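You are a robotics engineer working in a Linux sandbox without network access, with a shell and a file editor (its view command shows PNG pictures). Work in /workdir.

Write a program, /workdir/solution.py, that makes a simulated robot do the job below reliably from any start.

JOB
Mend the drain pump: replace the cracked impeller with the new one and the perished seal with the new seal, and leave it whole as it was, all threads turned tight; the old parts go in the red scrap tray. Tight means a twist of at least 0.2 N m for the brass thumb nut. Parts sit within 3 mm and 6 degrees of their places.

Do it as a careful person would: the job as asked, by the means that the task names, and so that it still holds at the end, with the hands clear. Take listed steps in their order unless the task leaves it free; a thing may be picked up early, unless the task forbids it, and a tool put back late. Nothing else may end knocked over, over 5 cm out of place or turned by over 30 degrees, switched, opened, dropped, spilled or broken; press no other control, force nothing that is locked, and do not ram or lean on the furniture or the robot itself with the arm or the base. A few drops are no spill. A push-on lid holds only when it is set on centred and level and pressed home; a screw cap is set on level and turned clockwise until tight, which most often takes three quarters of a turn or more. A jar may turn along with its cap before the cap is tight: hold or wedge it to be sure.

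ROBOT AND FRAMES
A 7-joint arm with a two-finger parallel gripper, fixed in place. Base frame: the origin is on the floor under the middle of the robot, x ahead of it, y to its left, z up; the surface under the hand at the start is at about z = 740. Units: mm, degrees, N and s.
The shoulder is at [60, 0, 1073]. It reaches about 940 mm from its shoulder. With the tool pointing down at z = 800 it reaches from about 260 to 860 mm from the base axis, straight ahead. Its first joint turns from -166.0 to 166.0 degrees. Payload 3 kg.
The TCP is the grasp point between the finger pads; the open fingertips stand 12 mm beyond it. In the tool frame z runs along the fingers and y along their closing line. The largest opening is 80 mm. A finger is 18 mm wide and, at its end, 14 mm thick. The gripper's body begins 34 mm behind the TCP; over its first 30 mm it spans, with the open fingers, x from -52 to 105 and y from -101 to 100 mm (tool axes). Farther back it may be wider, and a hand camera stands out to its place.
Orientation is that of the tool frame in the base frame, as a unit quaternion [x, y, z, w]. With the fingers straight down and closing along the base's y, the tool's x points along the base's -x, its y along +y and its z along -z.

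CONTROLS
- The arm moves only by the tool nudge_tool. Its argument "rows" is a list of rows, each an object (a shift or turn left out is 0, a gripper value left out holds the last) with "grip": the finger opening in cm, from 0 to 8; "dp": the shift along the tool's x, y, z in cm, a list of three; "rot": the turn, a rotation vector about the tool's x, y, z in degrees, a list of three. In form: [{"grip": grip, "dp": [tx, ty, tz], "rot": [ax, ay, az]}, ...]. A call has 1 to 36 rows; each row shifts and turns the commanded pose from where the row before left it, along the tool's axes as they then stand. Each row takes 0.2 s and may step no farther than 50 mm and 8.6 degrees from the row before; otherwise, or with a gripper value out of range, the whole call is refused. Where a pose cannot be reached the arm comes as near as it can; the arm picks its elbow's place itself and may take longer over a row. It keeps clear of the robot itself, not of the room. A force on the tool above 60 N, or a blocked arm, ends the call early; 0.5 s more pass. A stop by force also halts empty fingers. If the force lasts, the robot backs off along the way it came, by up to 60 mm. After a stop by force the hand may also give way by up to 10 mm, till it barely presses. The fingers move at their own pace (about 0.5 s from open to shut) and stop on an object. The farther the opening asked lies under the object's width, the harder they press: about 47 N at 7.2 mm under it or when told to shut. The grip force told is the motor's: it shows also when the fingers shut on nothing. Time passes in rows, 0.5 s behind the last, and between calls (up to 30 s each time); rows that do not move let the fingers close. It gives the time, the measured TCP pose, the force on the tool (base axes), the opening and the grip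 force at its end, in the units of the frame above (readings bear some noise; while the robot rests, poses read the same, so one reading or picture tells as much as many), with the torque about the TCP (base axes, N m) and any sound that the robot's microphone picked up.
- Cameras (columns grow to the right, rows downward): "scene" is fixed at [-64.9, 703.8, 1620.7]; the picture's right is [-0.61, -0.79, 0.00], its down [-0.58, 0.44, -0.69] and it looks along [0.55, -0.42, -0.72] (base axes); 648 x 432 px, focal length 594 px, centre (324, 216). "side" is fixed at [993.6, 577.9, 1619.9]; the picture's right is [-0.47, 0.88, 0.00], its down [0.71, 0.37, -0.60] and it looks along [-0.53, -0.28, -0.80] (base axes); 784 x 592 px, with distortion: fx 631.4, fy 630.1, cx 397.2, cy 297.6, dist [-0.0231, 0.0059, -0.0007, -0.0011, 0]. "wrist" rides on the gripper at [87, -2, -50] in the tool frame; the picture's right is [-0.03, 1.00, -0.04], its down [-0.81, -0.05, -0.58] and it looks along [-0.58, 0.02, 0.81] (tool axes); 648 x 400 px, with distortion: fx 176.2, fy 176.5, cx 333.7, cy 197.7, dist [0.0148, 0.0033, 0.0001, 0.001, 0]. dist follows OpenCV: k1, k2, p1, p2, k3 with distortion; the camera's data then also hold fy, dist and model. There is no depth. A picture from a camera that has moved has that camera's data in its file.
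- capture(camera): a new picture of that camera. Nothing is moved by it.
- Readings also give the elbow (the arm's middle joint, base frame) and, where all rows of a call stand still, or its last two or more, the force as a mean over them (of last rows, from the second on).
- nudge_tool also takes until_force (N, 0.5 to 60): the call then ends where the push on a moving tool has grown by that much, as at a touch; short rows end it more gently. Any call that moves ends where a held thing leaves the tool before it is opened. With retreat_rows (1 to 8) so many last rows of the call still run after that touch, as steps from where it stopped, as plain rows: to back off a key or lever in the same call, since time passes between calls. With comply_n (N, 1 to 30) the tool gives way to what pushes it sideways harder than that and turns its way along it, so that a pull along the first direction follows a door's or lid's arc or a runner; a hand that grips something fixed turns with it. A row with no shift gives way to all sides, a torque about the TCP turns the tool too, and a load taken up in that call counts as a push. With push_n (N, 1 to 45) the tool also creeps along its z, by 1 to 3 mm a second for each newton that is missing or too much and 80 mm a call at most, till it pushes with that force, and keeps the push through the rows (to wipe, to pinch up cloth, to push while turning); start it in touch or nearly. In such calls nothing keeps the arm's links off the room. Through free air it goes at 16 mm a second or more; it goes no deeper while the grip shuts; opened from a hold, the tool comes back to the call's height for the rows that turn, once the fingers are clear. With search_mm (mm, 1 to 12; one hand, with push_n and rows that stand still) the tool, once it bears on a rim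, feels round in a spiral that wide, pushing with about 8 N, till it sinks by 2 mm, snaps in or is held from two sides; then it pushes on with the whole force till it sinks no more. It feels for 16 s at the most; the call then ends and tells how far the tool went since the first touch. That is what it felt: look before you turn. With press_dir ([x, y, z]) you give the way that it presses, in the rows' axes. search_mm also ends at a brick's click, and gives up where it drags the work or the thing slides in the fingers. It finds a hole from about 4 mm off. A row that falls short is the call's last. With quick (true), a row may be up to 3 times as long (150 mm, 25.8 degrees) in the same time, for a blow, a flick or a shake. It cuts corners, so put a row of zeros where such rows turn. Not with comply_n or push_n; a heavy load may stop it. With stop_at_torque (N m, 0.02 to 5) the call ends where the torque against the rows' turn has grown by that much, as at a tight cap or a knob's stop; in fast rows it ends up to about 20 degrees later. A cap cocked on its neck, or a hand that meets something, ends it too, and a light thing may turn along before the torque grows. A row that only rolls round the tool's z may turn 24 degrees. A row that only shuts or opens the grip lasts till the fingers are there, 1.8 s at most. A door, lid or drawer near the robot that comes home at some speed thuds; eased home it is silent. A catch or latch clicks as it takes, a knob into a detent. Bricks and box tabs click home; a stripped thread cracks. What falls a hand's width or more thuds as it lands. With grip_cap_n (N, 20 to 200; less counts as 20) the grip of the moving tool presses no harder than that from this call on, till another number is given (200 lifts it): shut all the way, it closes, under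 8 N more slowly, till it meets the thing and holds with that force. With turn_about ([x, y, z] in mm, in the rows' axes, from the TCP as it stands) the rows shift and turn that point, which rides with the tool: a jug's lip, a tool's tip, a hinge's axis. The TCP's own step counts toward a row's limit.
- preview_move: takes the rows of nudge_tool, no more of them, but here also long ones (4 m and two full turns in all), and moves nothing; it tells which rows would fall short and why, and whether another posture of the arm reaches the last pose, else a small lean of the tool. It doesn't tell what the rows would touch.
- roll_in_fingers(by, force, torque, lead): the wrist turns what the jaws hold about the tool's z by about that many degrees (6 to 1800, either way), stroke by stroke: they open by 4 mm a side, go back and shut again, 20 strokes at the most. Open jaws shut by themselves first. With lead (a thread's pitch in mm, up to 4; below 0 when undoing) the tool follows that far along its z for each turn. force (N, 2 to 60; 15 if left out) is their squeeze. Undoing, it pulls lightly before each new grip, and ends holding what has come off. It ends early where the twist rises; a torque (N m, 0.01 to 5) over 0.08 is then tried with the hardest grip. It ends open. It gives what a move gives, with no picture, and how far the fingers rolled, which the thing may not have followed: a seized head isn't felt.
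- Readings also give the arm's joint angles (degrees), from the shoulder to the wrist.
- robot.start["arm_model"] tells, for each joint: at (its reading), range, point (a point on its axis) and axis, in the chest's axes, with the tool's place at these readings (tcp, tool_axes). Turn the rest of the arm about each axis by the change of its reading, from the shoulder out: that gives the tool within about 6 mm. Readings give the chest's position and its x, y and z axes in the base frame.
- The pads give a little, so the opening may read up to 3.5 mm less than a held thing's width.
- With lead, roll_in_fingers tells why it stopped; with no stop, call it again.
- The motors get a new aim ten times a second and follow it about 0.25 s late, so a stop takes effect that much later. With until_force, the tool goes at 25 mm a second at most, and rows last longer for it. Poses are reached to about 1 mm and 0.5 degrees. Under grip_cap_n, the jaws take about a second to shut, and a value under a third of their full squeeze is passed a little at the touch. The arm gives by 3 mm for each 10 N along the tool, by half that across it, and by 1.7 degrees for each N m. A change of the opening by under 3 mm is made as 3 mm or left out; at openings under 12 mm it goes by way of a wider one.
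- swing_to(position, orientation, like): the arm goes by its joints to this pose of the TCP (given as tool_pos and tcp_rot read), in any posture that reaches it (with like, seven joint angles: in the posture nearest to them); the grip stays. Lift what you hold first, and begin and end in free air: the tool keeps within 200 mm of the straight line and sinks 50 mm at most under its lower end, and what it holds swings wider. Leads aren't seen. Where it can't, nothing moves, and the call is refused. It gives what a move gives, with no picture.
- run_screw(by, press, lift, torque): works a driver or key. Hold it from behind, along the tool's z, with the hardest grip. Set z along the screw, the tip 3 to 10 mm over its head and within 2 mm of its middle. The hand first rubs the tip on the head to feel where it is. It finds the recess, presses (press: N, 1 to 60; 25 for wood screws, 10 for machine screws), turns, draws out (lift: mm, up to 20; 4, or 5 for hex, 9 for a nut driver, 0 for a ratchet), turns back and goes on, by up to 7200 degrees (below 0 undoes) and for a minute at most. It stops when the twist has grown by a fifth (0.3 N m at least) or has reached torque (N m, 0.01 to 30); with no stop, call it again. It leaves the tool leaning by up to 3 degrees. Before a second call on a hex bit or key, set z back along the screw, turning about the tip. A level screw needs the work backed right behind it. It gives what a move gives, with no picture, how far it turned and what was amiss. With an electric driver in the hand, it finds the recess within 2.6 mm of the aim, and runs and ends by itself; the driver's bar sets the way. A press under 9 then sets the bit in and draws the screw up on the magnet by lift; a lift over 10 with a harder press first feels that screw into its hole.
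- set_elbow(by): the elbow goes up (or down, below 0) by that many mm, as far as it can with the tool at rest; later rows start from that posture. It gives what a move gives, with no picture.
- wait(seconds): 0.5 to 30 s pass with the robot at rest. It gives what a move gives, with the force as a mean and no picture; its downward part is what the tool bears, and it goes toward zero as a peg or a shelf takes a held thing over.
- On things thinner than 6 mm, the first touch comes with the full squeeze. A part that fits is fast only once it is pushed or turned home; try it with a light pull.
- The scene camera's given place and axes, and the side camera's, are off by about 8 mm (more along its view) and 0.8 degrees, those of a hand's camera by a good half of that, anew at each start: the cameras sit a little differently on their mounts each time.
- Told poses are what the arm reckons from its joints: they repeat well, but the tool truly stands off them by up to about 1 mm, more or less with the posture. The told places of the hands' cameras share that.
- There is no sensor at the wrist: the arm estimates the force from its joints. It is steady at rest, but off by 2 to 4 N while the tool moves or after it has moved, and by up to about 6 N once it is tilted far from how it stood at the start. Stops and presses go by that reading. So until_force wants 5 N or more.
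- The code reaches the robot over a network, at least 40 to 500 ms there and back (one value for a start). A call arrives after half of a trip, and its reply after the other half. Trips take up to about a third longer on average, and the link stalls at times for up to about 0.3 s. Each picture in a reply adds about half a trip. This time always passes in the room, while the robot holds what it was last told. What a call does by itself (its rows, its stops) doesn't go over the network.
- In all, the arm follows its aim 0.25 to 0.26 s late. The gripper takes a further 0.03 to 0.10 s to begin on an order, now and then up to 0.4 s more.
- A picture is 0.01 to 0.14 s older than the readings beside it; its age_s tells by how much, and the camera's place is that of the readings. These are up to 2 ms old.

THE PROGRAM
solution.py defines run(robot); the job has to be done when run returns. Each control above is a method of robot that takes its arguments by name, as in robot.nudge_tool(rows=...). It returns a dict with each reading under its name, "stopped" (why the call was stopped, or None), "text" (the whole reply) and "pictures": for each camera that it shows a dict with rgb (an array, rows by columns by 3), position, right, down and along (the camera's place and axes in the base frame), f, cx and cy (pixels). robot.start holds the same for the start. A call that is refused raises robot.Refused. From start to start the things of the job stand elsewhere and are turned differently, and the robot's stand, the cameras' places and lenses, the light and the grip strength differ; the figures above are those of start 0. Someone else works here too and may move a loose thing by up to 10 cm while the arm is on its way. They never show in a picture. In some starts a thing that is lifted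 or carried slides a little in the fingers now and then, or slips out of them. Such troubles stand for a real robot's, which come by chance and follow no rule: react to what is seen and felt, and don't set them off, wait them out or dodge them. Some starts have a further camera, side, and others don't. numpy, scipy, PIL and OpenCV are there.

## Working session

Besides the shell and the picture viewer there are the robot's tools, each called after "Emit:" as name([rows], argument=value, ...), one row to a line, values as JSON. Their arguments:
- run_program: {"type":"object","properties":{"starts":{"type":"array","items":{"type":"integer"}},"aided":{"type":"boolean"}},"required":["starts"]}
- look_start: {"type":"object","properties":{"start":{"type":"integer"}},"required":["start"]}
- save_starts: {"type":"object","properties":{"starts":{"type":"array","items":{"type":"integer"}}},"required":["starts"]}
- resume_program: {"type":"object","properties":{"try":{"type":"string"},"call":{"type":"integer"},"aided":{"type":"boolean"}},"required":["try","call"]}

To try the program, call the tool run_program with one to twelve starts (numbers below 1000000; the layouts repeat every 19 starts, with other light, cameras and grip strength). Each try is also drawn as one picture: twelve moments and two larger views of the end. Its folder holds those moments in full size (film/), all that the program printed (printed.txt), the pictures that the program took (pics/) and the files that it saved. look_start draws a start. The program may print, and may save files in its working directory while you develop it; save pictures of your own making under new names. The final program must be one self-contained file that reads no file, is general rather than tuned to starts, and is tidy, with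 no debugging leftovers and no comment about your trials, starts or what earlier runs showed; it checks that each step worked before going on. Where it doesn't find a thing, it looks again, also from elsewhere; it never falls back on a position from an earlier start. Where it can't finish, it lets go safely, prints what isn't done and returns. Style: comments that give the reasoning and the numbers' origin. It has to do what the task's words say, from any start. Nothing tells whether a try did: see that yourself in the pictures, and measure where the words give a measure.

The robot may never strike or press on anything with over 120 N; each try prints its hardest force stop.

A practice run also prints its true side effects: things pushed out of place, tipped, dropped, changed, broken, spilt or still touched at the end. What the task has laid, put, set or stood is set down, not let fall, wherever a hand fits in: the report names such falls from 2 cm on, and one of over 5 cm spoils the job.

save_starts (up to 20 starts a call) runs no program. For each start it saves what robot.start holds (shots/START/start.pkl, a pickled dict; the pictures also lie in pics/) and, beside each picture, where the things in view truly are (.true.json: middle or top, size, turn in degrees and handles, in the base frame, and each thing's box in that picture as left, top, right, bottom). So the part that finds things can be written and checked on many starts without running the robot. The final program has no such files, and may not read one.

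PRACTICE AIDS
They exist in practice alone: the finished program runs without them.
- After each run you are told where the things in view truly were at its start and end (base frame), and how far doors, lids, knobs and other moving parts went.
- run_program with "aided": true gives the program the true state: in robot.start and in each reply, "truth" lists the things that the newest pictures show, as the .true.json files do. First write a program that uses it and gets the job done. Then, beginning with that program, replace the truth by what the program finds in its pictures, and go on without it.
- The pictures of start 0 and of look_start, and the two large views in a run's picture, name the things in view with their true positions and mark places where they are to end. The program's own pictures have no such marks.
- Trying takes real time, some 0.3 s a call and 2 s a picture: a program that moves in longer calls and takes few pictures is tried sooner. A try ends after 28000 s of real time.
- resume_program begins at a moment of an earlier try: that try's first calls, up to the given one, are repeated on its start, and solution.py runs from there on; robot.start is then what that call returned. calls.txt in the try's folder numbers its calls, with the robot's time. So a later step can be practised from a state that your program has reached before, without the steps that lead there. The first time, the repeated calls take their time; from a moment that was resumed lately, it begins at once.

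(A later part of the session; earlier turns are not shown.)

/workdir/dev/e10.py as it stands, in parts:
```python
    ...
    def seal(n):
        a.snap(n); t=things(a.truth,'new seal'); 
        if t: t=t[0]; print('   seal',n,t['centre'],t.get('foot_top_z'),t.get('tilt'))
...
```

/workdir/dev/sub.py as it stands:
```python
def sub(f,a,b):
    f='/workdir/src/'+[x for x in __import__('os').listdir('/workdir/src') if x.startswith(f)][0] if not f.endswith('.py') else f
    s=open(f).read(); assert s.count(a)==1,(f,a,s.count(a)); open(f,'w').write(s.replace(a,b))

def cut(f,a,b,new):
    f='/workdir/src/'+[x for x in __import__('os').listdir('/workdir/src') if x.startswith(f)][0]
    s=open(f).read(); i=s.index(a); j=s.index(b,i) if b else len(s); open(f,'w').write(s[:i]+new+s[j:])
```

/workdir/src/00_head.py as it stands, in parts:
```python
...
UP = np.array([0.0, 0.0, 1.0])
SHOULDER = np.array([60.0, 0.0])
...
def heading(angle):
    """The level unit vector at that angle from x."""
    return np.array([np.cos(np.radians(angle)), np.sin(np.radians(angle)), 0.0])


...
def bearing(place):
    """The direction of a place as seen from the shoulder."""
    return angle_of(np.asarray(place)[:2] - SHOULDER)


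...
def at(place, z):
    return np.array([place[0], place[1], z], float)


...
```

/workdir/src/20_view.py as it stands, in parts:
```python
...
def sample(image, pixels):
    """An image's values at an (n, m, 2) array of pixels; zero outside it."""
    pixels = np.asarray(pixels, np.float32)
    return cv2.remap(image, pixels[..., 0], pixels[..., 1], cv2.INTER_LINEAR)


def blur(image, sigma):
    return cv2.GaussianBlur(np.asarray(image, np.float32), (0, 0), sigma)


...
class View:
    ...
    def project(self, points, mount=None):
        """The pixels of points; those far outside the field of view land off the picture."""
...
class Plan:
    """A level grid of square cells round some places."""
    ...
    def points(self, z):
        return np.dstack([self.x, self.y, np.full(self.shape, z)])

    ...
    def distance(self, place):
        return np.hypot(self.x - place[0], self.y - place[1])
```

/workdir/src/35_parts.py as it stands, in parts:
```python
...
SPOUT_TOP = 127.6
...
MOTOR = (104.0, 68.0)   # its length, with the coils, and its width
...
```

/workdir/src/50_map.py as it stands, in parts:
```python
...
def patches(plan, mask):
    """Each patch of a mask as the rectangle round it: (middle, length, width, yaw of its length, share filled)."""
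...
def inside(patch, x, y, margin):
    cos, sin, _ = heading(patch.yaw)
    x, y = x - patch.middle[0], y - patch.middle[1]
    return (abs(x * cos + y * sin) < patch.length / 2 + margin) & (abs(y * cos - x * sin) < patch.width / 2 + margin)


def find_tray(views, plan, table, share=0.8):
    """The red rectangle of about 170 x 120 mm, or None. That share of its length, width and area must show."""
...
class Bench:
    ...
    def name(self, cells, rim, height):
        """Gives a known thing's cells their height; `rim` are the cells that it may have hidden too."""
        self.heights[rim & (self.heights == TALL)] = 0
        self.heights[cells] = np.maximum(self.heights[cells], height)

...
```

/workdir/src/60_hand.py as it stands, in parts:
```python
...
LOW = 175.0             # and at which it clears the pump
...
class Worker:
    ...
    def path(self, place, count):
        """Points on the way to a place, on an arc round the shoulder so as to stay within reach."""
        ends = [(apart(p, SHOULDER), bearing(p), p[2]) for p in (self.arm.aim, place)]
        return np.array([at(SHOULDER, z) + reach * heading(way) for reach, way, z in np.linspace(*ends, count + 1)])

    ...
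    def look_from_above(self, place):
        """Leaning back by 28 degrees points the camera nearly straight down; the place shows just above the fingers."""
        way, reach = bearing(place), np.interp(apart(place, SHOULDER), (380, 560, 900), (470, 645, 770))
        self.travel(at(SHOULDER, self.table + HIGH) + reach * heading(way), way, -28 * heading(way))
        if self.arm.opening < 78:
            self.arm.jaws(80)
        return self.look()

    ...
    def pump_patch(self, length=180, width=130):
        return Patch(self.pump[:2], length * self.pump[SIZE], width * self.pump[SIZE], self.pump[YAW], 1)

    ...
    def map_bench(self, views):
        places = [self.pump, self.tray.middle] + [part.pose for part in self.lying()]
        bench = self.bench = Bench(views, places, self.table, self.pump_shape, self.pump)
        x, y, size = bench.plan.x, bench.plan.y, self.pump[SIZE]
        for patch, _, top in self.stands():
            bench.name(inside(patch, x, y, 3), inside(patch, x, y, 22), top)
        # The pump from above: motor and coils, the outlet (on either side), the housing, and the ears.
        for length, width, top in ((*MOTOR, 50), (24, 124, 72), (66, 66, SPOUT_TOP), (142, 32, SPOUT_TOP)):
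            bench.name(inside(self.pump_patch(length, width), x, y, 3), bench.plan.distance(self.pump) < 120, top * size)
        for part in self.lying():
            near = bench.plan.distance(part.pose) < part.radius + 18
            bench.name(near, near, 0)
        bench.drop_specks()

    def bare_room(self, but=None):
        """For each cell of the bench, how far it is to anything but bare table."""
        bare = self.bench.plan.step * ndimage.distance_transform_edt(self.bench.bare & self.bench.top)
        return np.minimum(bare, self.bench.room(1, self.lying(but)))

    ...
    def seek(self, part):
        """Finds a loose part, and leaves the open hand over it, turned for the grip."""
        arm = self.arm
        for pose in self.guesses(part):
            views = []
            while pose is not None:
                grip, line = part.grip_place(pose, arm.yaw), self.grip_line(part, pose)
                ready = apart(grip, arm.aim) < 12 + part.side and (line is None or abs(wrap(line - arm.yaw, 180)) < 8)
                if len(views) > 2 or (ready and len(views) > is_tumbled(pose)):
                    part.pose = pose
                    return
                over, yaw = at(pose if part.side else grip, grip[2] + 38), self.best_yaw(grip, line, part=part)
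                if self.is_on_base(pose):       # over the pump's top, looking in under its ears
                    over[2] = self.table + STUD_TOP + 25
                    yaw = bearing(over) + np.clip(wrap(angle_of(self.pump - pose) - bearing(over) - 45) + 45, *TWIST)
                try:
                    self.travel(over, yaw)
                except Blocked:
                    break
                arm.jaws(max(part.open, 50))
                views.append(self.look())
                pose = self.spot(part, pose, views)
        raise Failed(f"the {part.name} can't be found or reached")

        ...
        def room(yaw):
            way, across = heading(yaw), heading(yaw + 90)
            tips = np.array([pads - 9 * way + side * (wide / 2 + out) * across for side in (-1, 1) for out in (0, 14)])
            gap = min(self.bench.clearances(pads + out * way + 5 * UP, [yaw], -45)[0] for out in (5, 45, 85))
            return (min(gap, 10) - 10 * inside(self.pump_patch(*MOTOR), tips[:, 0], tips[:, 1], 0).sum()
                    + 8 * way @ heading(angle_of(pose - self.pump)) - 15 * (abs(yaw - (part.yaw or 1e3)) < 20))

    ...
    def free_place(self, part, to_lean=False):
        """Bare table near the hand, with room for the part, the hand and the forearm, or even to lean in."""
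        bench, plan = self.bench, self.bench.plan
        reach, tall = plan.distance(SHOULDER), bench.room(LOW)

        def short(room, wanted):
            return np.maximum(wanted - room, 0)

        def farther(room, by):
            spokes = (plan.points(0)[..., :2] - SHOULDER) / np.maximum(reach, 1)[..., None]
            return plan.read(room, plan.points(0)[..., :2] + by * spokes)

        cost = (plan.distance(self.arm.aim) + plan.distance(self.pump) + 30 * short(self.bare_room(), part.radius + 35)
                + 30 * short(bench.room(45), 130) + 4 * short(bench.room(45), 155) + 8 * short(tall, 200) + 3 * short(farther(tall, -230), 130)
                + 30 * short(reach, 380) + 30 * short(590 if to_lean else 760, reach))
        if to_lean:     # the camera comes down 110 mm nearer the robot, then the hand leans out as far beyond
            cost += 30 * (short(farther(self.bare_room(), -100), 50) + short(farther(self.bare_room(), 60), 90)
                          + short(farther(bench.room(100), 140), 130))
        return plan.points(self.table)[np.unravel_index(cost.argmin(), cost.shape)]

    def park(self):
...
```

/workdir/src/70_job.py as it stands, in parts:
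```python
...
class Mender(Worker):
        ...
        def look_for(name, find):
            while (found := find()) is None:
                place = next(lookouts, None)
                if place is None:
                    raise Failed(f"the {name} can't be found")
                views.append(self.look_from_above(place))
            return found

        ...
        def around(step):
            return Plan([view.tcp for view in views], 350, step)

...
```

```bash
cd /workdir && cat src/30_fit.py
```

```text
# ---------------------------------------------------------------------------------------------
# Shapes, and fitting them to the edges in pictures
# ---------------------------------------------------------------------------------------------
# A pose is (x, y, z, yaw, tilt about x, tilt about y, size) of a shape's foot.

YAW, TILT, SIZE = 3, slice(4, 6), 6


def pose_of(place, yaw=0.0, size=1.0):
    return np.array([*place, yaw, 0.0, 0.0, size], float)


def axes_of(pose):
    return turn([*pose[TILT], 0]) @ turn(pose[YAW] * UP)


def is_tumbled(pose):
    return np.linalg.norm(pose[TILT]) > 70


def placed(points, pose):
    return pose[:3] + pose[SIZE] * np.asarray(points, float) @ axes_of(pose).T


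def local(points, pose):
    return (points - pose[:3]) @ axes_of(pose) / pose[SIZE]


class Shape:
    """A thing made of upright drums (x, y, radius, foot, top) and blocks (x, y, half x, half y, foot, top).

    Rims (x, y, radius, z) are further circles on it, such as bores, and ribs (from, to) further
    straight edges. Screens are drums or blocks that hide what is behind them but give no edges.
    The shape looks the same after a turn by `period`; 0 stands for a round one.
    """

    def __init__(self, drums=(), blocks=(), rims=(), screens=(), ribs=(), period=180):
        self.drums, self.blocks, self.rims, self.screens = list(drums), list(blocks), list(rims), list(screens)
        self.ribs, self.period = list(ribs), period

    def __add__(self, other):
        return Shape(self.drums + other.drums, self.blocks + other.blocks, self.rims + other.rims,
                     self.screens + other.screens)

    def shifted(self, x, z):
        return Shape([np.add(drum, (x, 0, 0, z, z)) for drum in self.drums],
                     [np.add(block, (x, 0, 0, 0, z, z)) for block in self.blocks],
                     [np.add(rim, (x, 0, 0, z)) for rim in self.rims])

    def edges(self, eye):
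        """Points on all edges and on the drums' outlines from that eye, and the edges' directions."""
        points, ways, inward = [], [], []

        def circle(x, y, radius, z, into=0):
            angles = np.linspace(0, 2 * np.pi, 12 + int(1.5 * radius), endpoint=False)
            spokes = np.stack([np.cos(angles), np.sin(angles), 0 * angles], 1)
            points.append((x, y, z) + radius * spokes)
            ways.append(np.cross(UP, spokes))
            inward.extend([into] * len(angles))

        def line(a, b, into=0):
            length = np.linalg.norm(b - a)
            count = int(min(length / 2.5, 48))
            points.append(a + (b - a) * ((np.arange(count) + 0.5) / max(count, 1))[:, None])
            ways.append(np.tile((b - a) / length, (count, 1)))
            inward.extend([into] * count)

        for rim in self.rims:
            circle(*rim)
        for rib in self.ribs:
            line(*rib)
        for x, y, radius, foot, top in self.drums:
            circle(x, y, radius, foot, 1)
            circle(x, y, radius, top, -1)
            spread = np.degrees(np.arccos(min(1.0, radius / max(apart(eye, (x, y)), 1e-6))))
            for side in (-1, 1):
                flank = at((x, y), 0) + radius * heading(angle_of(eye[:2] - (x, y)) + side * spread)
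                line(flank + foot * UP, flank + top * UP)
        for x, y, hx, hy, foot, top in self.blocks:
            corners = [(x - hx, y - hy), (x + hx, y - hy), (x + hx, y + hy), (x - hx, y + hy)]
            for i in range(4):
                line(at(corners[i - 1], foot), at(corners[i], foot), 1)
                line(at(corners[i - 1], top), at(corners[i], top), -1)
        points, ways = np.vstack(points), np.vstack(ways)
        # Where two solids run into each other flush, there is no edge.
        probes = points + 0.3 * np.outer(inward, UP)
        real = ~Shape.hides(self, probes, probes + 0.01)
        return points[real], ways[real]

    def hides(self, points, eye):
        """Whether the way from each point to the eye leads through the shape."""
        way = eye - points + 1e-9
        skin = 0.15                     # so that an edge isn't hidden by its own solid

        def slab(axis, low, high):
            ends = (np.array([[low + skin], [high - skin]]) - points[:, axis]) / way[:, axis]
            return ends.min(0), ends.max(0)

        def crossed(*spans):
            enter, leave = np.max([s[0] for s in spans], 0), np.min([s[1] for s in spans], 0)
            return (enter < leave) & (leave > 0) & (enter < 1)

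        def through_drum(x, y, radius, foot, top):
            off = points[:, :2] - (x, y)
            a, b = (way[:, :2] ** 2).sum(1), (off * way[:, :2]).sum(1)
            root = np.sqrt(np.maximum(b * b - a * ((off ** 2).sum(1) - (radius - skin) ** 2), 0))
            return crossed(((-b - root) / a, (-b + root) / a), slab(2, foot, top))

        def through_block(x, y, hx, hy, foot, top):
            return crossed(slab(0, x - hx, x + hx), slab(1, y - hy, y + hy), slab(2, foot, top))

        hidden = np.zeros(len(points), bool)
        for solid in self.drums + self.blocks + self.screens:
            hidden |= through_drum(*solid) if len(solid) == 5 else through_block(*solid)
        return hidden

    def outline(self, view, pose):
        """The edge points that the view shows (shape's frame), their pixels and their normals there."""
        eye = local(view.pose()[0], pose)
        points, ways = self.edges(eye)
        pixels = view.project(placed(points, pose))
        run = view.project(placed(points + 0.1 * ways, pose)) - pixels
        normals = run[:, ::-1] * (1, -1) / (np.linalg.norm(run, axis=1, keepdims=True) + 1e-12)
        seen = ~self.hides(points, eye) & (sample(view.clear, pixels[:, None])[:, 0] > 0.99)
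        return points[seen], pixels[seen], normals[seen]

    def strength(self, view, pixels, normals):
        return view.edge_strength(pixels, normals)

    def line_width(self, pixels):
        """How many pixels wide the lines of this outline show."""
        return 2.0

    def likeness(self, views, pose):
        """From 0 to about 0.7: how much better the outline lies on edges than it would a little aside."""
        gains = []
        for view in views:
            _, pixels, normals = self.outline(view, pose)
            if len(pixels):
                steps = self.line_width(pixels) * np.array([-0.35, 0, 0.35, -3.5, -2.5, -1.5, 1.5, 2.5, 3.5])
                strength = self.strength(view, pixels[:, None] + steps[:, None] * normals[:, None], normals)
                gains += list(strength[:, :3].max(1) - strength[:, 3:].mean(1))
        return float(np.sum(gains) / max(len(gains), 30))

    def slide(self, view, pixels, normals, reach):
        """The shift of the whole outline, up to `reach` pixels, that lays it best on edges."""
        steps = np.arange(-reach, reach + 0.1, 1.0 if reach < 13 else 1.5)
        shifts = np.stack(np.meshgrid(steps, steps), -1).reshape(-1, 2)
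        few = slice(None, None, 1 + len(pixels) // 250)
        return shifts[self.strength(view, pixels[few, None] + shifts, normals[few]).mean(0).argmax()]

    def match(self, view, pose, reach, slide):
        """For each outline point, the clearest near edge along its normal: (points, pixels, normals, weights)."""
        points, pixels, normals = self.outline(view, pose)
        if len(points) < 12:
            return None
        if slide:
            pixels = pixels + self.slide(view, pixels, normals, slide)
        steps = np.arange(-1.5 * reach - 1, 1.5 * reach + 1.1, 0.25)
        strength = self.strength(view, pixels[:, None] + steps[:, None] * normals[:, None], normals)
        strength = ndimage.gaussian_filter1d(strength, 2.0, axis=1, mode="nearest")
        peaks = np.zeros_like(strength)
        middle = strength[:, 1:-1]
        peaks[:, 1:-1] = middle * ((middle >= strength[:, :-2]) & (middle > strength[:, 2:]))
        best = (peaks * np.exp(-0.5 * (steps / reach) ** 2)).argmax(1)
        return points, pixels + steps[best, None] * normals, normals, peaks[np.arange(len(best)), best]

    def fit(self, views, pose, doubt, slide=0, calibrate=False):
        """The pose that lays the shape on the views' edges.

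        `doubt` tells how far each number of the given pose may be off (0: it is known).
        With `calibrate` the camera's mount is fitted along with it.
        """
        mount = views[0].mount
        # The task's figures for a hand camera: a good half of 8 mm and 0.8 degrees.
        doubt = np.r_[doubt, np.array([4.0] * 3 + [0.45] * 3) * calibrate]
        prior, state, free = np.r_[pose, np.zeros(6)], np.r_[pose, mount], np.flatnonzero(doubt)
        for round_, reach in enumerate((3, 3, 3, 2, 2, 1.5, 1, 1)):
            matches = [(view, self.match(view, state[:7], reach, slide if round_ < 2 else 0)) for view in views]
            matches = [(view, *match) for view, match in matches if match]
            if not matches:
                break

            def misfit(s):
                return np.concatenate([((view.project(placed(points, s[:7]), s[7:]) - pixels) * normals).sum(1)
                                       for view, points, pixels, normals, _ in matches])

            clarity = np.concatenate([match[4] for match in matches])
            for step in range(3):
                error = misfit(state)
                slopes = np.stack([(misfit(state + 1e-3 * doubt * (np.arange(13) == i)) - error) / 1e-3
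                                   for i in free], 1)
                spread = 0.4 * reach + (slide if round_ < 2 and step == 0 else 0)
                weights = clarity ** 2 / (1 + (error / spread) ** 2) * (np.abs(slopes).max(1) < 1e4)
                normal = slopes.T @ (slopes * weights[:, None]) + np.eye(len(free))
                pull = slopes.T @ (weights * error) + (state - prior)[free] / doubt[free]
                state[free] -= np.linalg.solve(normal, pull) * doubt[free]
            mount[:] = state[7:]
        return state[:7]

    def evidence(self, view, pixels):
        """The edges in a plan of pixels as complex numbers: their clarity, at twice their normal's angle."""
        (du_y, dv_y), (du_x, dv_x) = (np.moveaxis(g, -1, 0)[..., None] for g in np.gradient(pixels, axis=(0, 1)))
        sx, sy = sample(view.slope_x, pixels), sample(view.slope_y, pixels)
        normals = sx * du_x + sy * dv_x + 1j * (sx * du_y + sy * dv_y)
        slope = sample(view.slope, pixels)
        clarity = slope ** 2 / (slope ** 2 + (0.015 + 2 * view.grain) ** 2)
        return clarity * (normals ** 2).sum(2) / ((np.abs(normals) ** 2).sum(2) + 1e-12)

    def expected(self, ways):
        """What `evidence` gives on clear edges that run these ways."""
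        return -(ways[:, 0] + 1j * ways[:, 1]) ** 2

    def search(self, views, plan, z, size, count):
        """The likeliest poses of the shape, standing upright at that height anywhere on the plan.

        Each level of its upper edges is compared with the views as redrawn from above at that
        level's height, where only what truly lies at that height agrees between them.
        """
        eye = np.array([1.0, 1.0, 1e4])
        points, ways = self.edges(eye)
        feet = [drum[3] for drum in self.drums] + [block[4] for block in self.blocks]
        tops = [drum[4] for drum in self.drums] + [block[5] for block in self.blocks]
        upper = (ways[:, 2] == 0) & ~self.hides(points, eye) & ~np.isin(points[:, 2], np.setdiff1d(feet, tops))
        points, ways = points[upper], ways[upper]
        levels = np.round(points[:, 2] / 5)
        fields = {}
        for level in np.unique(levels):
            total, seen = 0, 0
            for view in views:
                pixels = view.project(plan.points(z + size * points[levels == level, 2].mean())).astype(np.float32)
                clear = sample(view.clear, pixels)
                total, seen = total + clear * self.evidence(view, pixels), seen + clear
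            field = total / (seen + 0.5)
            fields[level] = np.pad(blur(field.real, 0.8) + 1j * blur(field.imag, 0.8), int(130 / plan.step))
        (rows, columns), pad = plan.shape, int(130 / plan.step)
        yaw_step = np.degrees(1.5 * plan.step / np.hypot(points[:, 0], points[:, 1]).mean())
        best, best_yaw = np.full(plan.shape, -np.inf), np.zeros(plan.shape)
        for yaw in np.arange(0, self.period or 1, yaw_step):
            cells = pad + np.round(placed(points, pose_of((0, 0, 0), yaw, size)) / plan.step).astype(int)
            score = np.zeros(plan.shape, np.float32)
            wanted = self.expected(ways @ turn(yaw * UP).T).conj().astype(np.complex64)
            for (x, y, _), level, weight in zip(cells, levels, wanted):
                score += (fields[level][y:y + rows, x:x + columns] * weight).real
            best_yaw[score > best] = yaw
            best = np.maximum(best, score)
        peaks = np.argwhere((best == ndimage.maximum_filter(best, int(24 / plan.step))) & (best > 0))
        peaks = sorted(map(tuple, peaks), key=lambda cell: -best[cell])[:count]
        return [pose_of(plan.points(z)[cell], best_yaw[cell], size) for cell in peaks]


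class Ring(Shape):
    """A ring of square section, told by its four rims. Only its outlines count."""

    def hides(self, points, eye):
        rims = np.array(self.rims)
        outer = np.hypot(points[:, 0], points[:, 1]) > rims[:, 2].mean()
        upper = points[:, 2] > rims[:, 3].mean()
        near = (points[:, :2] * (eye - points)[:, :2]).sum(1) > 0
        return (outer == upper) == near


class BlueRing(Shape):
    """A blue ring, told by its middle line: from afar its edges run into each other."""

    def ridge(self, view, width):
        """From 0 to 1: how much bluer each pixel is than what lies beside a band of that width."""
        cold = view.tones[..., 2] - view.tones[..., 1]
        # Levelling both the blue and the rest keeps shading and backgrounds from pulling the ridge aside.
        bluest = ndimage.maximum_filter(blur(cold, 1.0), 5 + 4 * int(width))
        blue = np.clip((cold - bluest + 0.45) / 0.3, 0, 1) * np.clip((bluest + 0.35) / 0.3, 0, 1)
        return np.maximum(blur(blue, 0.5 * width) - 0.7 * blur(blue, 1.5 * width + 1), 0)

    def line_width(self, pixels):
        return max(0.09 * np.ptp(pixels, axis=0).max(), 2.0)    # the wall is 9 % of the diameter

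    def strength(self, view, pixels, normals):
        return sample(self.ridge(view, self.line_width(pixels[:, pixels.shape[1] // 2])), pixels)

    def evidence(self, view, pixels):
        cold = sample(view.tones[..., 2] - view.tones[..., 1], pixels)
        return np.minimum(cv2.morphologyEx(cold, cv2.MORPH_TOPHAT, disc(4)), 0.6) + 0j      # narrow blue bands

    def expected(self, ways):
        return np.ones(len(ways), complex)
```

```bash
cd /workdir && awk 'length>120{print FILENAME":"FNR": "$0}' src/*.py; dev/mk.sh final; python3 -m pyflakes solution.py 2>&1 | head; cat dev/mk.sh; cat dev/logger.py | head -120
```

```text
src/50_map.py:82:     boards = [p for p in patches(plan, wood) if 160 < p.length < 240 and 100 < p.width < 165 and inside(p, *seal[:2], 0)]
src/50_map.py:101:             shown = (sample(view.clear, pixels) > 0.99) & ~ndimage.binary_dilation(hidden.reshape(self.plan.shape), iterations=2)
src/60_hand.py:222:             bench.name(inside(self.pump_patch(length, width), x, y, 3), bench.plan.distance(self.pump) < 120, top * size)
src/60_hand.py:236:         edges = sum(sample(blur(np.maximum(view.slope - 3 * view.grain, 0) * view.clear, 5), view.project(points + 12 * UP))
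src/60_hand.py:428:                 + 30 * short(bench.room(45), 130) + 4 * short(bench.room(45), 155) + 8 * short(tall, 200) + 3 * short(farther(tall, -230), 130)
src/70_job.py:41:         views.append(self.look_from_above(look_for("tray", lambda: find_tray(views, around(3), self.table, 0.6)).middle))
src/70_job.py:42:         self.tray = look_for("tray", lambda: find_tray(views[-1:], around(3), self.table) or find_tray(views, around(3), self.table))
src/70_job.py:343:             views.append(self.look_from_above(at(self.tray.middle, 0) + shift * heading(bearing(self.tray.middle) + 90)))
1774 solution.py
python3.13: No module named pyflakes
#!/bin/bash
# dev build (with logger) by default; "final" builds the clean file
cd /workdir; if [ "$1" = final ]; then cat src/*.py > solution.py; else cat src/*.py dev/logger.py "$@" > solution.py; fi; python3 -c "import solution" && wc -l solution.py


# ---- dev logger (not part of the final program)
import pickle as _pk, traceback as _tb, functools as _ft
np.set_printoptions(suppress=True,precision=2,linewidth=250,legacy='1.25')
_G=dict(f=None,d=0,n=0,pic=0,t=0,truth=None,w=None)
def _log(*a):
    _G['f'].write(' '*_G['d']+' '.join(str(x) for x in a)+'\n'); _G['f'].flush()
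def _fmt(x):
    if isinstance(x,Part): return x.name
    if isinstance(x,View): return 'view'
    if isinstance(x,(tuple,list)): return '('+','.join(_fmt(y) for y in x)+')' if not(len(x) and isinstance(x[0],View)) else f'{len(x)}v'
    if isinstance(x,(float,np.floating)): return f'{x:.2f}'
    if isinstance(x,np.ndarray): return str(x) if x.ndim==1 else 'M'
    if callable(x) or isinstance(x,Plan): return '.'
    return str(x)
def _wrap(cls,name,enter=True):
    f=getattr(cls,name)
    @_ft.wraps(f)
    def g(self,*a,**k):
        if isinstance(self,Worker): _G['w']=self
        if enter: _log('>',name,*map(_fmt,a))
        _G['d']+=1
        try: r=f(self,*a,**k)
        except Exception as e: _G['d']-=1; _log('!',name,repr(e)); raise
        _G['d']-=1
        if name=='likeness': _log('L',_fmt(a[0]),_fmt(a[1]),_fmt(r))
        elif r is not None and not isinstance(r,View): _log('<',name,_fmt(r))
        if name=='measure_pump': _log('PUMP',self.pump,'mount',self.mount)
        if name=='take_hold' and r: _log('in_hand',_fmt(self.held.in_hand))
        if name in('take_stock','open_pump','scrap_old_parts','fit_impeller','fit_seal','fit_cover','close_pump'): _state(self,name)
        return r
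    setattr(cls,name,g)
def _state(w,name):
    b=w.bench
    _pk.dump(dict(call=_G['n'],mount=w.mount,table=w.table,pump=w.pump,tray=tuple(w.tray),board=w.board and tuple(w.board),bench={k:v for k,v in vars(b).items() if k!='plan'},plan=vars(b.plan),poses=[p.pose for p in w.parts],marks=[p.mark for p in w.parts]),open(f'state_{name}.pkl','wb')); _log('STATE',name,'call',_G['n'])
for _n in [n for c in (Worker,Mender) for n,v in vars(c).items() if callable(v) and not n.startswith('_')]:
    if _n not in('move','path','glide','rise','look','on_pump','lying','held_pose','seat_of','lean_at','lookouts','guesses','stands','rows_gliding','bare_room','is_home','grip_line','jaws_on','travel','check_hold','let_go','see_held','name_parts','follow_pump','hover','is_on_base','pump_patch','follow_stud','gather'): _wrap(Mender,_n,_n not in('best_yaw','stroke'))
_wrap(Shape,'likeness',False)
class _Spy:
    def __init__(s,r): s.r=r; s.start=r.start; s.Refused=r.Refused; s.last=r.start
    def __getattr__(s,name):
        def call(**k):
            r=getattr(s.r,name)(**k); _G['n']+=1
            if name=='capture':
                _G['pic']+=1; w=_G['w']
                _pk.dump(dict(rep=r,last={a:b for a,b in s.last.items() if a!='pictures'},mount=w.mount.copy(),pump=w.pump),open(f"v{_G['pic']:03d}.pkl",'wb'))
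                p=s.last['tool_pos']
                _log(f"#{_G['n']} v{_G['pic']:03d}",*[f"T:{t['name'].split()[0][0]}-{t['name'].split()[-1]}{[round(x,1) for x in t['centre'][:2]+t['foot_top_z']]}y{t['yaw']:.0f}t{t.get('tilt')}".replace(' ','') for t in r.get('truth') or [] if 'foot_top_z' in t and 'centre' in t and apart(t['centre'],p)<70 and p[2]<1000])
                if w.held:
                    key=w.held.name.replace('cover','pump cover'); c=[t for t in r.get('truth') or [] if key in t['name'] and apart(t['centre'],p)<45]
                    if c:
                        t=min(c,key=lambda t:apart(t['centre'],p)); e=(np.array(t['centre'])-p)@w.arm.axes+(0,0,w.held.height/2)-w.held.in_hand[0]
                        _log('SLID' if np.linalg.norm(e)>3.2 or t.get('tilt',0)>3 else 'H',w.held.name[:7].replace(' ','-')+str(e.round().astype(int)).replace(' ',',')+f"t{t.get('tilt')}")
            else:
                s.last=r; o={a:b for a,b in k.items() if a!='rows'}; R=Rotation.from_matrix(Rotation.from_quat(r['tcp_rot']).as_matrix()@np.diag([-1.,1,-1])).as_euler('xyz',degrees=True).round(1)
                _log(f"#{_G['n']} t{r['time']} n{len(k.get('rows',[]))}",o or '',r['tool_pos'],R,'F',r['contact_force'],'Tz',r['torque'][2],'w',r['width'],'g',r['gripper_force'],'q',r['joint angles'][2],r['joint angles'][6],('STOP '+r['stopped'][8:18]+' '+next((b for a,b in (("row's line",'touch'),('torque grew','torque'),('left the tool','LEFT'),('sank and bears','sank')) if a in r['stopped']),r['stopped'][18:120])) if r['stopped'] else '',*[f'{a}={b}' for a,b in r.items() if 'sound' in a or 'heard' in a or 'short' in a])
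            return r
        return call
_run=run
def run(robot):
    _G.update(f=open('log.txt','w'),d=0,n=0,pic=0)
    try: _run(_Spy(robot))
    except Exception: _log(_tb.format_exc()); print(_tb.format_exc()[-150:])
```

```bash
cd /workdir && python3 - <<'E'
import sys; sys.path.insert(0,'dev')
from sub import *
sub('50','''    boards = [p for p in patches(plan, wood) if 160 < p.length < 240 and 100 < p.width < 165 and inside(p, *seal[:2], 0)]
    return boards[0] if boards else None
''','''    return next((p for p in patches(plan, wood)
                 if 160 < p.length < 240 and 100 < p.width < 165 and inside(p, *seal[:2], 0)), None)
''')
sub('50','''            shown = (sample(view.clear, pixels) > 0.99) & ~ndimage.binary_dilation(hidden.reshape(self.plan.shape), iterations=2)
''','''            hidden = ndimage.binary_dilation(hidden.reshape(self.plan.shape), iterations=2)
            shown = (sample(view.clear, pixels) > 0.99) & ~hidden
''')
sub('60','''        for length, width, top in ((*MOTOR, 50), (24, 124, 72), (66, 66, SPOUT_TOP), (142, 32, SPOUT_TOP)):
            bench.name(inside(self.pump_patch(length, width), x, y, 3), bench.plan.distance(self.pump) < 120, top * size)
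''','''        near = bench.plan.distance(self.pump) < 120
        for length, width, top in ((*MOTOR, 50), (24, 124, 72), (66, 66, SPOUT_TOP), (142, 32, SPOUT_TOP)):
            bench.name(inside(self.pump_patch(length, width), x, y, 3), near, top * size)
''')
sub('60','''        edges = sum(sample(blur(np.maximum(view.slope - 3 * view.grain, 0) * view.clear, 5), view.project(points + 12 * UP))
                    for view in views)
''','''        edges = sum(sample(blur(np.maximum(view.slope - 3 * view.grain, 0) * view.clear, 5),
                           view.project(points + 12 * UP)) for view in views)
''')
sub('60','''        cost = (plan.distance(self.arm.aim) + plan.distance(self.pump) + 30 * short(self.bare_room(), part.radius + 35)
                + 30 * short(bench.room(45), 130) + 4 * short(bench.room(45), 155) + 8 * short(tall, 200) + 3 * short(farther(tall, -230), 130)
                + 30 * short(reach, 380) + 30 * short(590 if to_lean else 760, reach))
        if to_lean:     # the camera comes down 110 mm nearer the robot, then the hand leans out as far beyond
            cost += 30 * (short(farther(self.bare_room(), -100), 50) + short(farther(self.bare_room(), 60), 90)
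                          + short(farther(bench.room(100), 140), 130))
        return plan.points(self.table)[np.unravel_index(cost.argmin(), cost.shape)]
''','''        # The hand's body begins 45 mm over the table and sweeps a circle of 125 mm. The forearm lies behind it.
        needed = (short(bare, part.radius + 35) + short(beside, 130)
                  + short(reach, 380) + short(590 if to_lean else 760, reach))
        if to_lean:     # the camera comes down 110 mm nearer the robot, then the hand leans out as far beyond
            needed += (short(farther(bare, -100), 50) + short(farther(bare, 60), 90)
                       + short(farther(bench.room(100), 140), 130))
        wished = 4 * short(beside, 155) + 8 * short(tall, 200) + 3 * short(farther(tall, -230), 130)
        cost = 30 * needed + wished + plan.distance(self.arm.aim) + plan.distance(self.pump)
        return plan.points(self.table)[np.unravel_index(cost.argmin(), cost.shape)]
''')
sub('60','reach, tall = plan.distance(SHOULDER), bench.room(LOW)','reach, bare, beside, tall = plan.distance(SHOULDER), self.bare_room(), bench.room(45), bench.room(LOW)')
sub('70','''        views.append(self.look_from_above(look_for("tray", lambda: find_tray(views, around(3), self.table, 0.6)).middle))
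        self.tray = look_for("tray", lambda: find_tray(views[-1:], around(3), self.table) or find_tray(views, around(3), self.table))
''','''        def tray(views, share=0.8):
            return find_tray(views, around(3), self.table, share)

        views.append(self.look_from_above(look_for("tray", lambda: tray(views, 0.6)).middle))
        self.tray = look_for("tray", lambda: tray(views[-1:]) or tray(views))
''')
sub('70','''        views = []
        for shift in (0, 120, -120):
            views.append(self.look_from_above(at(self.tray.middle, 0) + shift * heading(bearing(self.tray.middle) + 90)))
            tray = find_tray(views, Plan([self.tray.middle], 280, 3), self.table)
''','''        views, middle = [], at(self.tray.middle, 0)
        for shift in (0, 120, -120):
            views.append(self.look_from_above(middle + shift * heading(bearing(middle) + 90)))
            tray = find_tray(views, Plan([middle], 280, 3), self.table)
''')
E
awk 'length>120{print FILENAME":"FNR": "$0}' src/*.py; dev/mk.sh
```

```text
1845 solution.py
```

Emit:
run_program(starts=[35,32,39,40,41,42,43,44,45,46,47,48], aided=true)

```text
start 35: the program ran to its end; ended at 802 s after 381 calls; force stops 0; side effects: none; picture: runs/043_start35/film.png
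truly, at the start (base frame, mm): drain pump middle [373.0, 472.0, 788.0], turned -120.0 degrees; new impeller middle [550.0, 328.0, 752.0], turned -106.0 degrees; new seal middle [538.0, 214.0, 751.0], turned -76.0 degrees; pump cover middle [373.0, 472.0, 837.0], turned -120.0 degrees; brass thumb nut middle [399.0, 518.0, 832.0], turned -120.0 degrees; brass thumb nut middle [347.0, 427.0, 832.0], turned -120.0 degrees; pump scrap top [370.0, 709.0, 740.0], turned -89.0 degrees
truly, at the end (base frame, mm): drain pump middle [371.0, 471.0, 788.0], turned -120.0 degrees; new impeller middle [371.0, 471.0, 819.0], turned -117.0 degrees; new seal middle [371.0, 471.0, 815.0], turned -30.0 degrees; pump cover middle [372.0, 472.0, 837.0], turned -120.0 degrees; brass thumb nut middle [397.0, 517.0, 832.0], turned -154.0 degrees; brass thumb nut middle [346.0, 426.0, 832.0], turned -157.0 degrees; cracked impeller middle [326.0, 691.0, 757.0], turned -117.0 degrees; perished seal middle [383.0, 723.0, 743.0], turned -93.0 degrees; pump scrap top [370.0, 710.0, 740.0], turned -89.0 degrees; red scrap tray middle [370.0, 710.0, 749.0], turned -89.0 degrees
The pump is put together with its new parts.

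start 32: the program ran to its end; ended at 788 s after 361 calls; force stops 0; side effects: none; picture: runs/043_start32/film.png
truly, at the start (base frame, mm): drain pump middle [514.0, 474.0, 794.0], turned -148.0 degrees; new impeller middle [588.0, 325.0, 757.0], turned -67.0 degrees; new seal middle [590.0, 105.0, 756.0], turned -99.0 degrees; pump cover middle [514.0, 474.0, 846.0], turned -148.0 degrees; brass thumb nut middle [560.0, 503.0, 840.0], turned -148.0 degrees; brass thumb nut middle [468.0, 445.0, 840.0], turned -148.0 degrees; perished seal middle [514.0, 474.0, 823.0], turned -148.0 degrees; pump scrap top [481.0, 700.0, 744.0], turned -60.0 degrees; spares board middle [540.0, 112.0, 746.0], turned -99.0 degrees
truly, at the end (base frame, mm): drain pump middle [513.0, 474.0, 794.0], turned -147.0 degrees; new impeller middle [513.0, 475.0, 826.0], turned -88.0 degrees; new seal middle [513.0, 474.0, 823.0], turned -58.0 degrees; pump cover middle [514.0, 475.0, 846.0], turned -147.0 degrees; brass thumb nut middle [559.0, 504.0, 840.0], turned -150.0 degrees; brass thumb nut middle [467.0, 445.0, 840.0], turned -137.0 degrees; cracked impeller middle [453.0, 658.0, 761.0], turned -145.0 degrees; perished seal middle [485.0, 718.0, 748.0], turned -61.0 degrees; pump scrap top [482.0, 700.0, 744.0], turned -60.0 degrees; peas tin middle [743.0, 591.0, 795.0], turned -133.0 degrees; red scrap tray middle [482.0, 700.0, 753.0], turned -60.0 degrees
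The pump is put together with its new parts.

start 39: the program ran to its end; ended at 772 s after 409 calls; force stops 0; side effects: none; picture: runs/043_start39/film.png
truly, at the start (base frame, mm): drain pump middle [485.0, 474.0, 785.0], turned -49.0 degrees; new impeller middle [644.0, 141.0, 750.0], turned 175.0 degrees; new seal middle [543.0, 123.0, 749.0], turned -75.0 degrees; pump cover middle [485.0, 474.0, 833.0], turned -49.0 degrees; brass thumb nut middle [452.0, 512.0, 828.0], turned -49.0 degrees; brass thumb nut middle [519.0, 435.0, 828.0], turned -49.0 degrees; pump scrap top [352.0, 612.0, 738.0], turned -66.0 degrees; rice box middle [381.0, 292.0, 829.0], turned 67.0 degrees; red scrap tray middle [352.0, 612.0, 747.0], turned -66.0 degrees
truly, at the end (base frame, mm): drain pump middle [485.0, 473.0, 785.0], turned -49.0 degrees; new impeller middle [485.0, 473.0, 815.0], turned -51.0 degrees; new seal middle [485.0, 473.0, 811.0], turned 41.0 degrees; pump cover middle [485.0, 474.0, 833.0], turned -49.0 degrees; brass thumb nut middle [451.0, 511.0, 828.0], turned 9.0 degrees; brass thumb nut middle [518.0, 435.0, 828.0], turned 43.0 degrees; cracked impeller middle [316.0, 571.0, 754.0], turned 30.0 degrees; perished seal middle [353.0, 634.0, 741.0], turned -43.0 degrees; pump scrap top [352.0, 612.0, 738.0], turned -66.0 degrees; rice box middle [381.0, 292.0, 829.0], turned 67.0 degrees; red scrap tray middle [352.0, 612.0, 747.0], turned -66.0 degrees
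The pump is put together with its new parts.

start 40: the program ran to its end; ended at 814 s after 390 calls; force stops 0; side effects: none; picture: runs/043_start40/film.png
truly, at the start (base frame, mm): drain pump middle [468.0, 390.0, 788.0], turned -142.0 degrees; new impeller middle [524.0, 240.0, 751.0], turned 33.0 degrees; new seal middle [668.0, 120.0, 748.0], turned -68.0 degrees; pump cover middle [468.0, 390.0, 840.0], turned -142.0 degrees; brass thumb nut middle [511.0, 424.0, 834.0], turned -142.0 degrees; brass thumb nut middle [425.0, 357.0, 834.0], turned -142.0 degrees; pump scrap top [332.0, 613.0, 737.0], turned -89.0 degrees; spares board middle [619.0, 101.0, 739.0], turned -68.0 degrees
truly, at the end (base frame, mm): drain pump middle [467.0, 390.0, 788.0], turned -142.0 degrees; new impeller middle [467.0, 390.0, 820.0], turned 47.0 degrees; new seal middle [467.0, 390.0, 816.0], turned -53.0 degrees; pump cover middle [467.0, 391.0, 840.0], turned -142.0 degrees; brass thumb nut middle [510.0, 424.0, 834.0], turned -168.0 degrees; brass thumb nut middle [424.0, 356.0, 834.0], turned -165.0 degrees; cracked impeller middle [294.0, 601.0, 755.0], turned -127.0 degrees; perished seal middle [345.0, 617.0, 741.0], turned -91.0 degrees; pump scrap top [332.0, 613.0, 737.0], turned -89.0 degrees; red scrap tray middle [332.0, 613.0, 746.0], turned -89.0 degrees
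The pump is put together with its new parts.

start 41: the program ran to its end; ended at 664 s after 351 calls; force stops 0; side effects: none; picture: runs/043_start41/film.png
truly, at the start (base frame, mm): drain pump middle [643.0, 250.0, 795.0], turned -131.0 degrees; new impeller middle [531.0, 42.0, 764.0], turned -63.0 degrees; new seal middle [579.0, -26.0, 756.0], turned -110.0 degrees; pump cover middle [643.0, 250.0, 846.0], turned -131.0 degrees; brass thumb nut middle [679.0, 292.0, 841.0], turned -131.0 degrees; brass thumb nut middle [607.0, 209.0, 841.0], turned -131.0 degrees; perished seal middle [643.0, 250.0, 823.0], turned -131.0 degrees; pump scrap top [508.0, 541.0, 744.0], turned -89.0 degrees; spares board middle [529.0, -8.0, 746.0], turned -109.0 degrees
truly, at the end (base frame, mm): drain pump middle [642.0, 251.0, 795.0], turned -131.0 degrees; new impeller middle [642.0, 252.0, 827.0], turned -71.0 degrees; new seal middle [642.0, 251.0, 823.0], turned -42.0 degrees; pump cover middle [642.0, 251.0, 846.0], turned -131.0 degrees; brass thumb nut middle [678.0, 292.0, 841.0], turned -10.0 degrees; brass thumb nut middle [606.0, 210.0, 841.0], turned 2.0 degrees; cracked impeller middle [457.0, 524.0, 762.0], turned -112.0 degrees; perished seal middle [521.0, 550.0, 748.0], turned -91.0 degrees; pump scrap top [508.0, 541.0, 744.0], turned -89.0 degrees; pickles jar middle [360.0, 318.0, 803.0], turned 93.0 degrees
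The pump is put together with its new parts.

start 42: the program ran to its end; ended at 709 s after 359 calls; force stops 0; side effects: none; picture: runs/043_start42/film.png
truly, at the start (base frame, mm): drain pump middle [655.0, 185.0, 785.0], turned -96.0 degrees; new impeller middle [392.0, 58.0, 749.0], turned 120.0 degrees; new seal middle [547.0, -155.0, 748.0], turned -103.0 degrees; pump cover middle [655.0, 185.0, 835.0], turned -96.0 degrees; brass thumb nut middle [661.0, 238.0, 829.0], turned -96.0 degrees; brass thumb nut middle [650.0, 133.0, 829.0], turned -96.0 degrees; perished seal middle [655.0, 185.0, 812.0], turned -96.0 degrees; pump scrap top [648.0, 393.0, 736.0], turned -99.0 degrees; spares board middle [499.0, -144.0, 738.0], turned -103.0 degrees
truly, at the end (base frame, mm): drain pump middle [654.0, 185.0, 785.0], turned -95.0 degrees; new impeller middle [654.0, 185.0, 816.0], turned 144.0 degrees; new seal middle [654.0, 185.0, 812.0], turned -5.0 degrees; pump cover middle [654.0, 184.0, 835.0], turned -96.0 degrees; brass thumb nut middle [659.0, 238.0, 829.0], turned 128.0 degrees; brass thumb nut middle [649.0, 133.0, 829.0], turned 109.0 degrees; cracked impeller middle [603.0, 379.0, 753.0], turned -88.0 degrees; perished seal middle [663.0, 402.0, 739.0], turned -104.0 degrees; pump scrap top [650.0, 393.0, 736.0], turned -99.0 degrees; red scrap tray middle [650.0, 393.0, 745.0], turned -99.0 degrees
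The pump is put together with its new parts.

start 43: the program ran to its end; ended at 673 s after 360 calls; force stops 0; side effects: none; picture: runs/043_start43/film.png
truly, at the start (base frame, mm): drain pump middle [607.0, 464.0, 796.0], turned -127.0 degrees; new impeller middle [750.0, 61.0, 760.0], turned -50.0 degrees; new seal middle [532.0, 95.0, 758.0], turned -94.0 degrees; pump cover middle [607.0, 464.0, 848.0], turned -127.0 degrees; brass thumb nut middle [639.0, 507.0, 842.0], turned -127.0 degrees; brass thumb nut middle [574.0, 420.0, 842.0], turned -127.0 degrees; cracked impeller middle [607.0, 464.0, 828.0], turned -127.0 degrees; pump scrap top [533.0, 675.0, 747.0], turned -79.0 degrees
truly, at the end (base frame, mm): drain pump middle [605.0, 462.0, 796.0], turned -126.0 degrees; new impeller middle [605.0, 463.0, 828.0], turned -67.0 degrees; new seal middle [606.0, 462.0, 824.0], turned -38.0 degrees; pump cover middle [606.0, 462.0, 848.0], turned -126.0 degrees; brass thumb nut middle [637.0, 506.0, 842.0], turned 103.0 degrees; brass thumb nut middle [573.0, 419.0, 842.0], turned 98.0 degrees; cracked impeller middle [490.0, 648.0, 764.0], turned -120.0 degrees; perished seal middle [543.0, 685.0, 750.0], turned -82.0 degrees; pump scrap top [533.0, 676.0, 747.0], turned -79.0 degrees; red scrap tray middle [533.0, 676.0, 756.0], turned -79.0 degrees
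The pump is put together with its new parts.

start 44: the program ran to its end; ended at 670 s after 361 calls; force stops 0; side effects: none; picture: runs/043_start44/film.png
truly, at the start (base frame, mm): drain pump middle [546.0, 568.0, 798.0], turned -96.0 degrees; new impeller middle [425.0, 384.0, 764.0], turned -82.0 degrees; new seal middle [645.0, 207.0, 763.0], turned -75.0 degrees; pump cover middle [546.0, 568.0, 846.0], turned -96.0 degrees; brass thumb nut middle [552.0, 619.0, 841.0], turned -96.0 degrees; brass thumb nut middle [541.0, 518.0, 841.0], turned -96.0 degrees; perished seal middle [546.0, 568.0, 825.0], turned -96.0 degrees; pump scrap top [477.0, 733.0, 752.0], turned -61.0 degrees; peas tin middle [391.0, 269.0, 802.0], turned 173.0 degrees; lubricant can middle [335.0, 521.0, 842.0], turned 64.0 degrees; spares board middle [598.0, 195.0, 753.0], turned -75.0 degrees
truly, at the end (base frame, mm): drain pump middle [544.0, 568.0, 798.0], turned -97.0 degrees; new impeller middle [544.0, 568.0, 828.0], turned -163.0 degrees; new seal middle [544.0, 568.0, 825.0], turned -7.0 degrees; pump cover middle [545.0, 568.0, 846.0], turned -97.0 degrees; brass thumb nut middle [550.0, 618.0, 841.0], turned -68.0 degrees; brass thumb nut middle [538.0, 517.0, 841.0], turned -52.0 degrees; cracked impeller middle [448.0, 694.0, 768.0], turned -92.0 degrees; perished seal middle [482.0, 749.0, 755.0], turned -64.0 degrees; pump scrap top [476.0, 734.0, 752.0], turned -61.0 degrees; lubricant can middle [335.0, 521.0, 842.0], turned 64.0 degrees; red scrap tray middle [476.0, 734.0, 761.0], turned -61.0 degrees
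The pump is put together with its new parts.

start 45: the program ran to its end; ended at 699 s after 357 calls; force stops 0; side effects: none; picture: runs/043_start45/film.png
truly, at the start (base frame, mm): drain pump middle [810.0, 213.0, 799.0], turned -83.0 degrees; new impeller middle [499.0, 155.0, 763.0], turned 22.0 degrees; new seal middle [667.0, -99.0, 761.0], turned -112.0 degrees; pump cover middle [810.0, 213.0, 849.0], turned -83.0 degrees; brass thumb nut middle [804.0, 265.0, 844.0], turned -83.0 degrees; brass thumb nut middle [817.0, 160.0, 844.0], turned -83.0 degrees; perished seal middle [810.0, 213.0, 826.0], turned -83.0 degrees; pump scrap top [760.0, 490.0, 750.0], turned -102.0 degrees
truly, at the end (base frame, mm): drain pump middle [809.0, 212.0, 799.0], turned -83.0 degrees; new impeller middle [809.0, 212.0, 830.0], turned 37.0 degrees; new seal middle [809.0, 213.0, 826.0], turned 6.0 degrees; pump cover middle [809.0, 213.0, 849.0], turned -83.0 degrees; brass thumb nut middle [802.0, 265.0, 844.0], turned 165.0 degrees; brass thumb nut middle [815.0, 160.0, 844.0], turned 171.0 degrees; cracked impeller middle [715.0, 480.0, 767.0], turned -72.0 degrees; perished seal middle [775.0, 501.0, 754.0], turned -95.0 degrees; pump scrap top [766.0, 494.0, 750.0], turned -102.0 degrees; peaches jar middle [574.0, 327.0, 809.0], turned 155.0 degrees; red scrap tray middle [766.0, 494.0, 759.0], turned -102.0 degrees; rice box middle [941.0, -67.0, 841.0], turned -47.0 degrees
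The pump is put together with its new parts.

start 46: the program ran to its end; ended at 726 s after 395 calls; force stops 0; side effects: none; picture: runs/043_start46/film.png
truly, at the start (base frame, mm): drain pump middle [540.0, 525.0, 787.0], turned -85.0 degrees; new impeller middle [386.0, 321.0, 749.0], turned -46.0 degrees; new seal middle [636.0, 236.0, 747.0], turned -71.0 degrees; pump cover middle [540.0, 524.0, 840.0], turned -85.0 degrees; brass thumb nut middle [534.0, 580.0, 835.0], turned -85.0 degrees; brass thumb nut middle [545.0, 469.0, 835.0], turned -85.0 degrees; perished seal middle [540.0, 525.0, 816.0], turned -85.0 degrees; pump scrap top [483.0, 749.0, 736.0], turned -116.0 degrees; spares board middle [591.0, 221.0, 737.0], turned -71.0 degrees
truly, at the end (base frame, mm): drain pump middle [539.0, 524.0, 787.0], turned -84.0 degrees; new impeller middle [540.0, 524.0, 820.0], turned -14.0 degrees; new seal middle [539.0, 524.0, 816.0], turned 6.0 degrees; pump cover middle [540.0, 523.0, 840.0], turned -84.0 degrees; brass thumb nut middle [534.0, 580.0, 835.0], turned -57.0 degrees; brass thumb nut middle [545.0, 468.0, 835.0], turned -32.0 degrees; cracked impeller middle [432.0, 747.0, 753.0], turned -75.0 degrees; perished seal middle [498.0, 758.0, 739.0], turned -106.0 degrees; pump scrap top [497.0, 757.0, 736.0], turned -113.0 degrees; hand cream tube middle [342.0, 480.0, 824.0], turned -126.0 degrees; red scrap tray middle [497.0, 757.0, 745.0], turned -113.0 degrees
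Trying again, as the new impeller slipped from the fingers.
The pump is put together with its new parts.

start 47: the program ran to its end; ended at 271 s after 114 calls; force stops 0; side effects: none; picture: runs/043_start47/film.png
truly, at the start (base frame, mm): drain pump middle [521.0, 394.0, 794.0], turned -45.0 degrees; new impeller middle [790.0, 236.0, 759.0], turned 144.0 degrees; new seal middle [642.0, 123.0, 759.0], turned -88.0 degrees; pump cover middle [521.0, 394.0, 843.0], turned -45.0 degrees; brass thumb nut middle [485.0, 430.0, 838.0], turned -45.0 degrees; brass thumb nut middle [558.0, 357.0, 838.0], turned -45.0 degrees; perished seal middle [521.0, 394.0, 821.0], turned -45.0 degrees; pump scrap top [559.0, 640.0, 746.0], turned -80.0 degrees; spares board middle [593.0, 121.0, 749.0], turned -88.0 degrees; black beans tin middle [762.0, 421.0, 798.0], turned -3.0 degrees
truly, at the end (base frame, mm): drain pump middle [521.0, 394.0, 794.0], turned -45.0 degrees; new impeller middle [790.0, 236.0, 759.0], turned 144.0 degrees; new seal middle [642.0, 123.0, 759.0], turned -88.0 degrees; pump cover middle [523.0, 394.0, 843.0], turned -45.0 degrees; brass thumb nut middle [436.0, 134.0, 751.0], turned -1.0 degrees; brass thumb nut middle [441.0, 194.0, 751.0], turned 16.0 degrees; perished seal middle [522.0, 394.0, 821.0], turned -45.0 degrees; pump scrap top [559.0, 640.0, 746.0], turned -80.0 degrees; spares board middle [593.0, 121.0, 749.0], turned -88.0 degrees
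Stopped, as there is nothing to stand the thumb nut on. Not done: taking off the nuts and the cover; scrapping the old impeller and seal; fitting the new impeller; fitting the new seal; refitting the cover and tightening the nuts.

start 48: the program ran to its end; ended at 686 s after 361 calls; force stops 0; side effects: none; picture: runs/043_start48/film.png
truly, at the start (base frame, mm): drain pump middle [511.0, 511.0, 798.0], turned -55.0 degrees; new impeller middle [610.0, 140.0, 763.0], turned -75.0 degrees; new seal middle [544.0, 192.0, 761.0], turned -93.0 degrees; pump cover middle [511.0, 511.0, 846.0], turned -55.0 degrees; brass thumb nut middle [482.0, 553.0, 841.0], turned -55.0 degrees; brass thumb nut middle [540.0, 470.0, 841.0], turned -55.0 degrees; perished seal middle [511.0, 511.0, 824.0], turned -55.0 degrees; pump scrap top [403.0, 665.0, 751.0], turned -67.0 degrees; spares board middle [495.0, 195.0, 752.0], turned -93.0 degrees
truly, at the end (base frame, mm): drain pump middle [510.0, 511.0, 798.0], turned -54.0 degrees; new impeller middle [509.0, 511.0, 828.0], turned -58.0 degrees; new seal middle [510.0, 511.0, 824.0], turned 35.0 degrees; pump cover middle [510.0, 511.0, 846.0], turned -54.0 degrees; brass thumb nut middle [480.0, 553.0, 841.0], turned -48.0 degrees; brass thumb nut middle [539.0, 470.0, 841.0], turned -61.0 degrees; cracked impeller middle [374.0, 628.0, 767.0], turned -50.0 degrees; perished seal middle [410.0, 681.0, 754.0], turned -67.0 degrees; pump scrap top [403.0, 665.0, 751.0], turned -67.0 degrees; red scrap tray middle [403.0, 665.0, 759.0], turned -67.0 degrees
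The pump is put together with its new parts.
```

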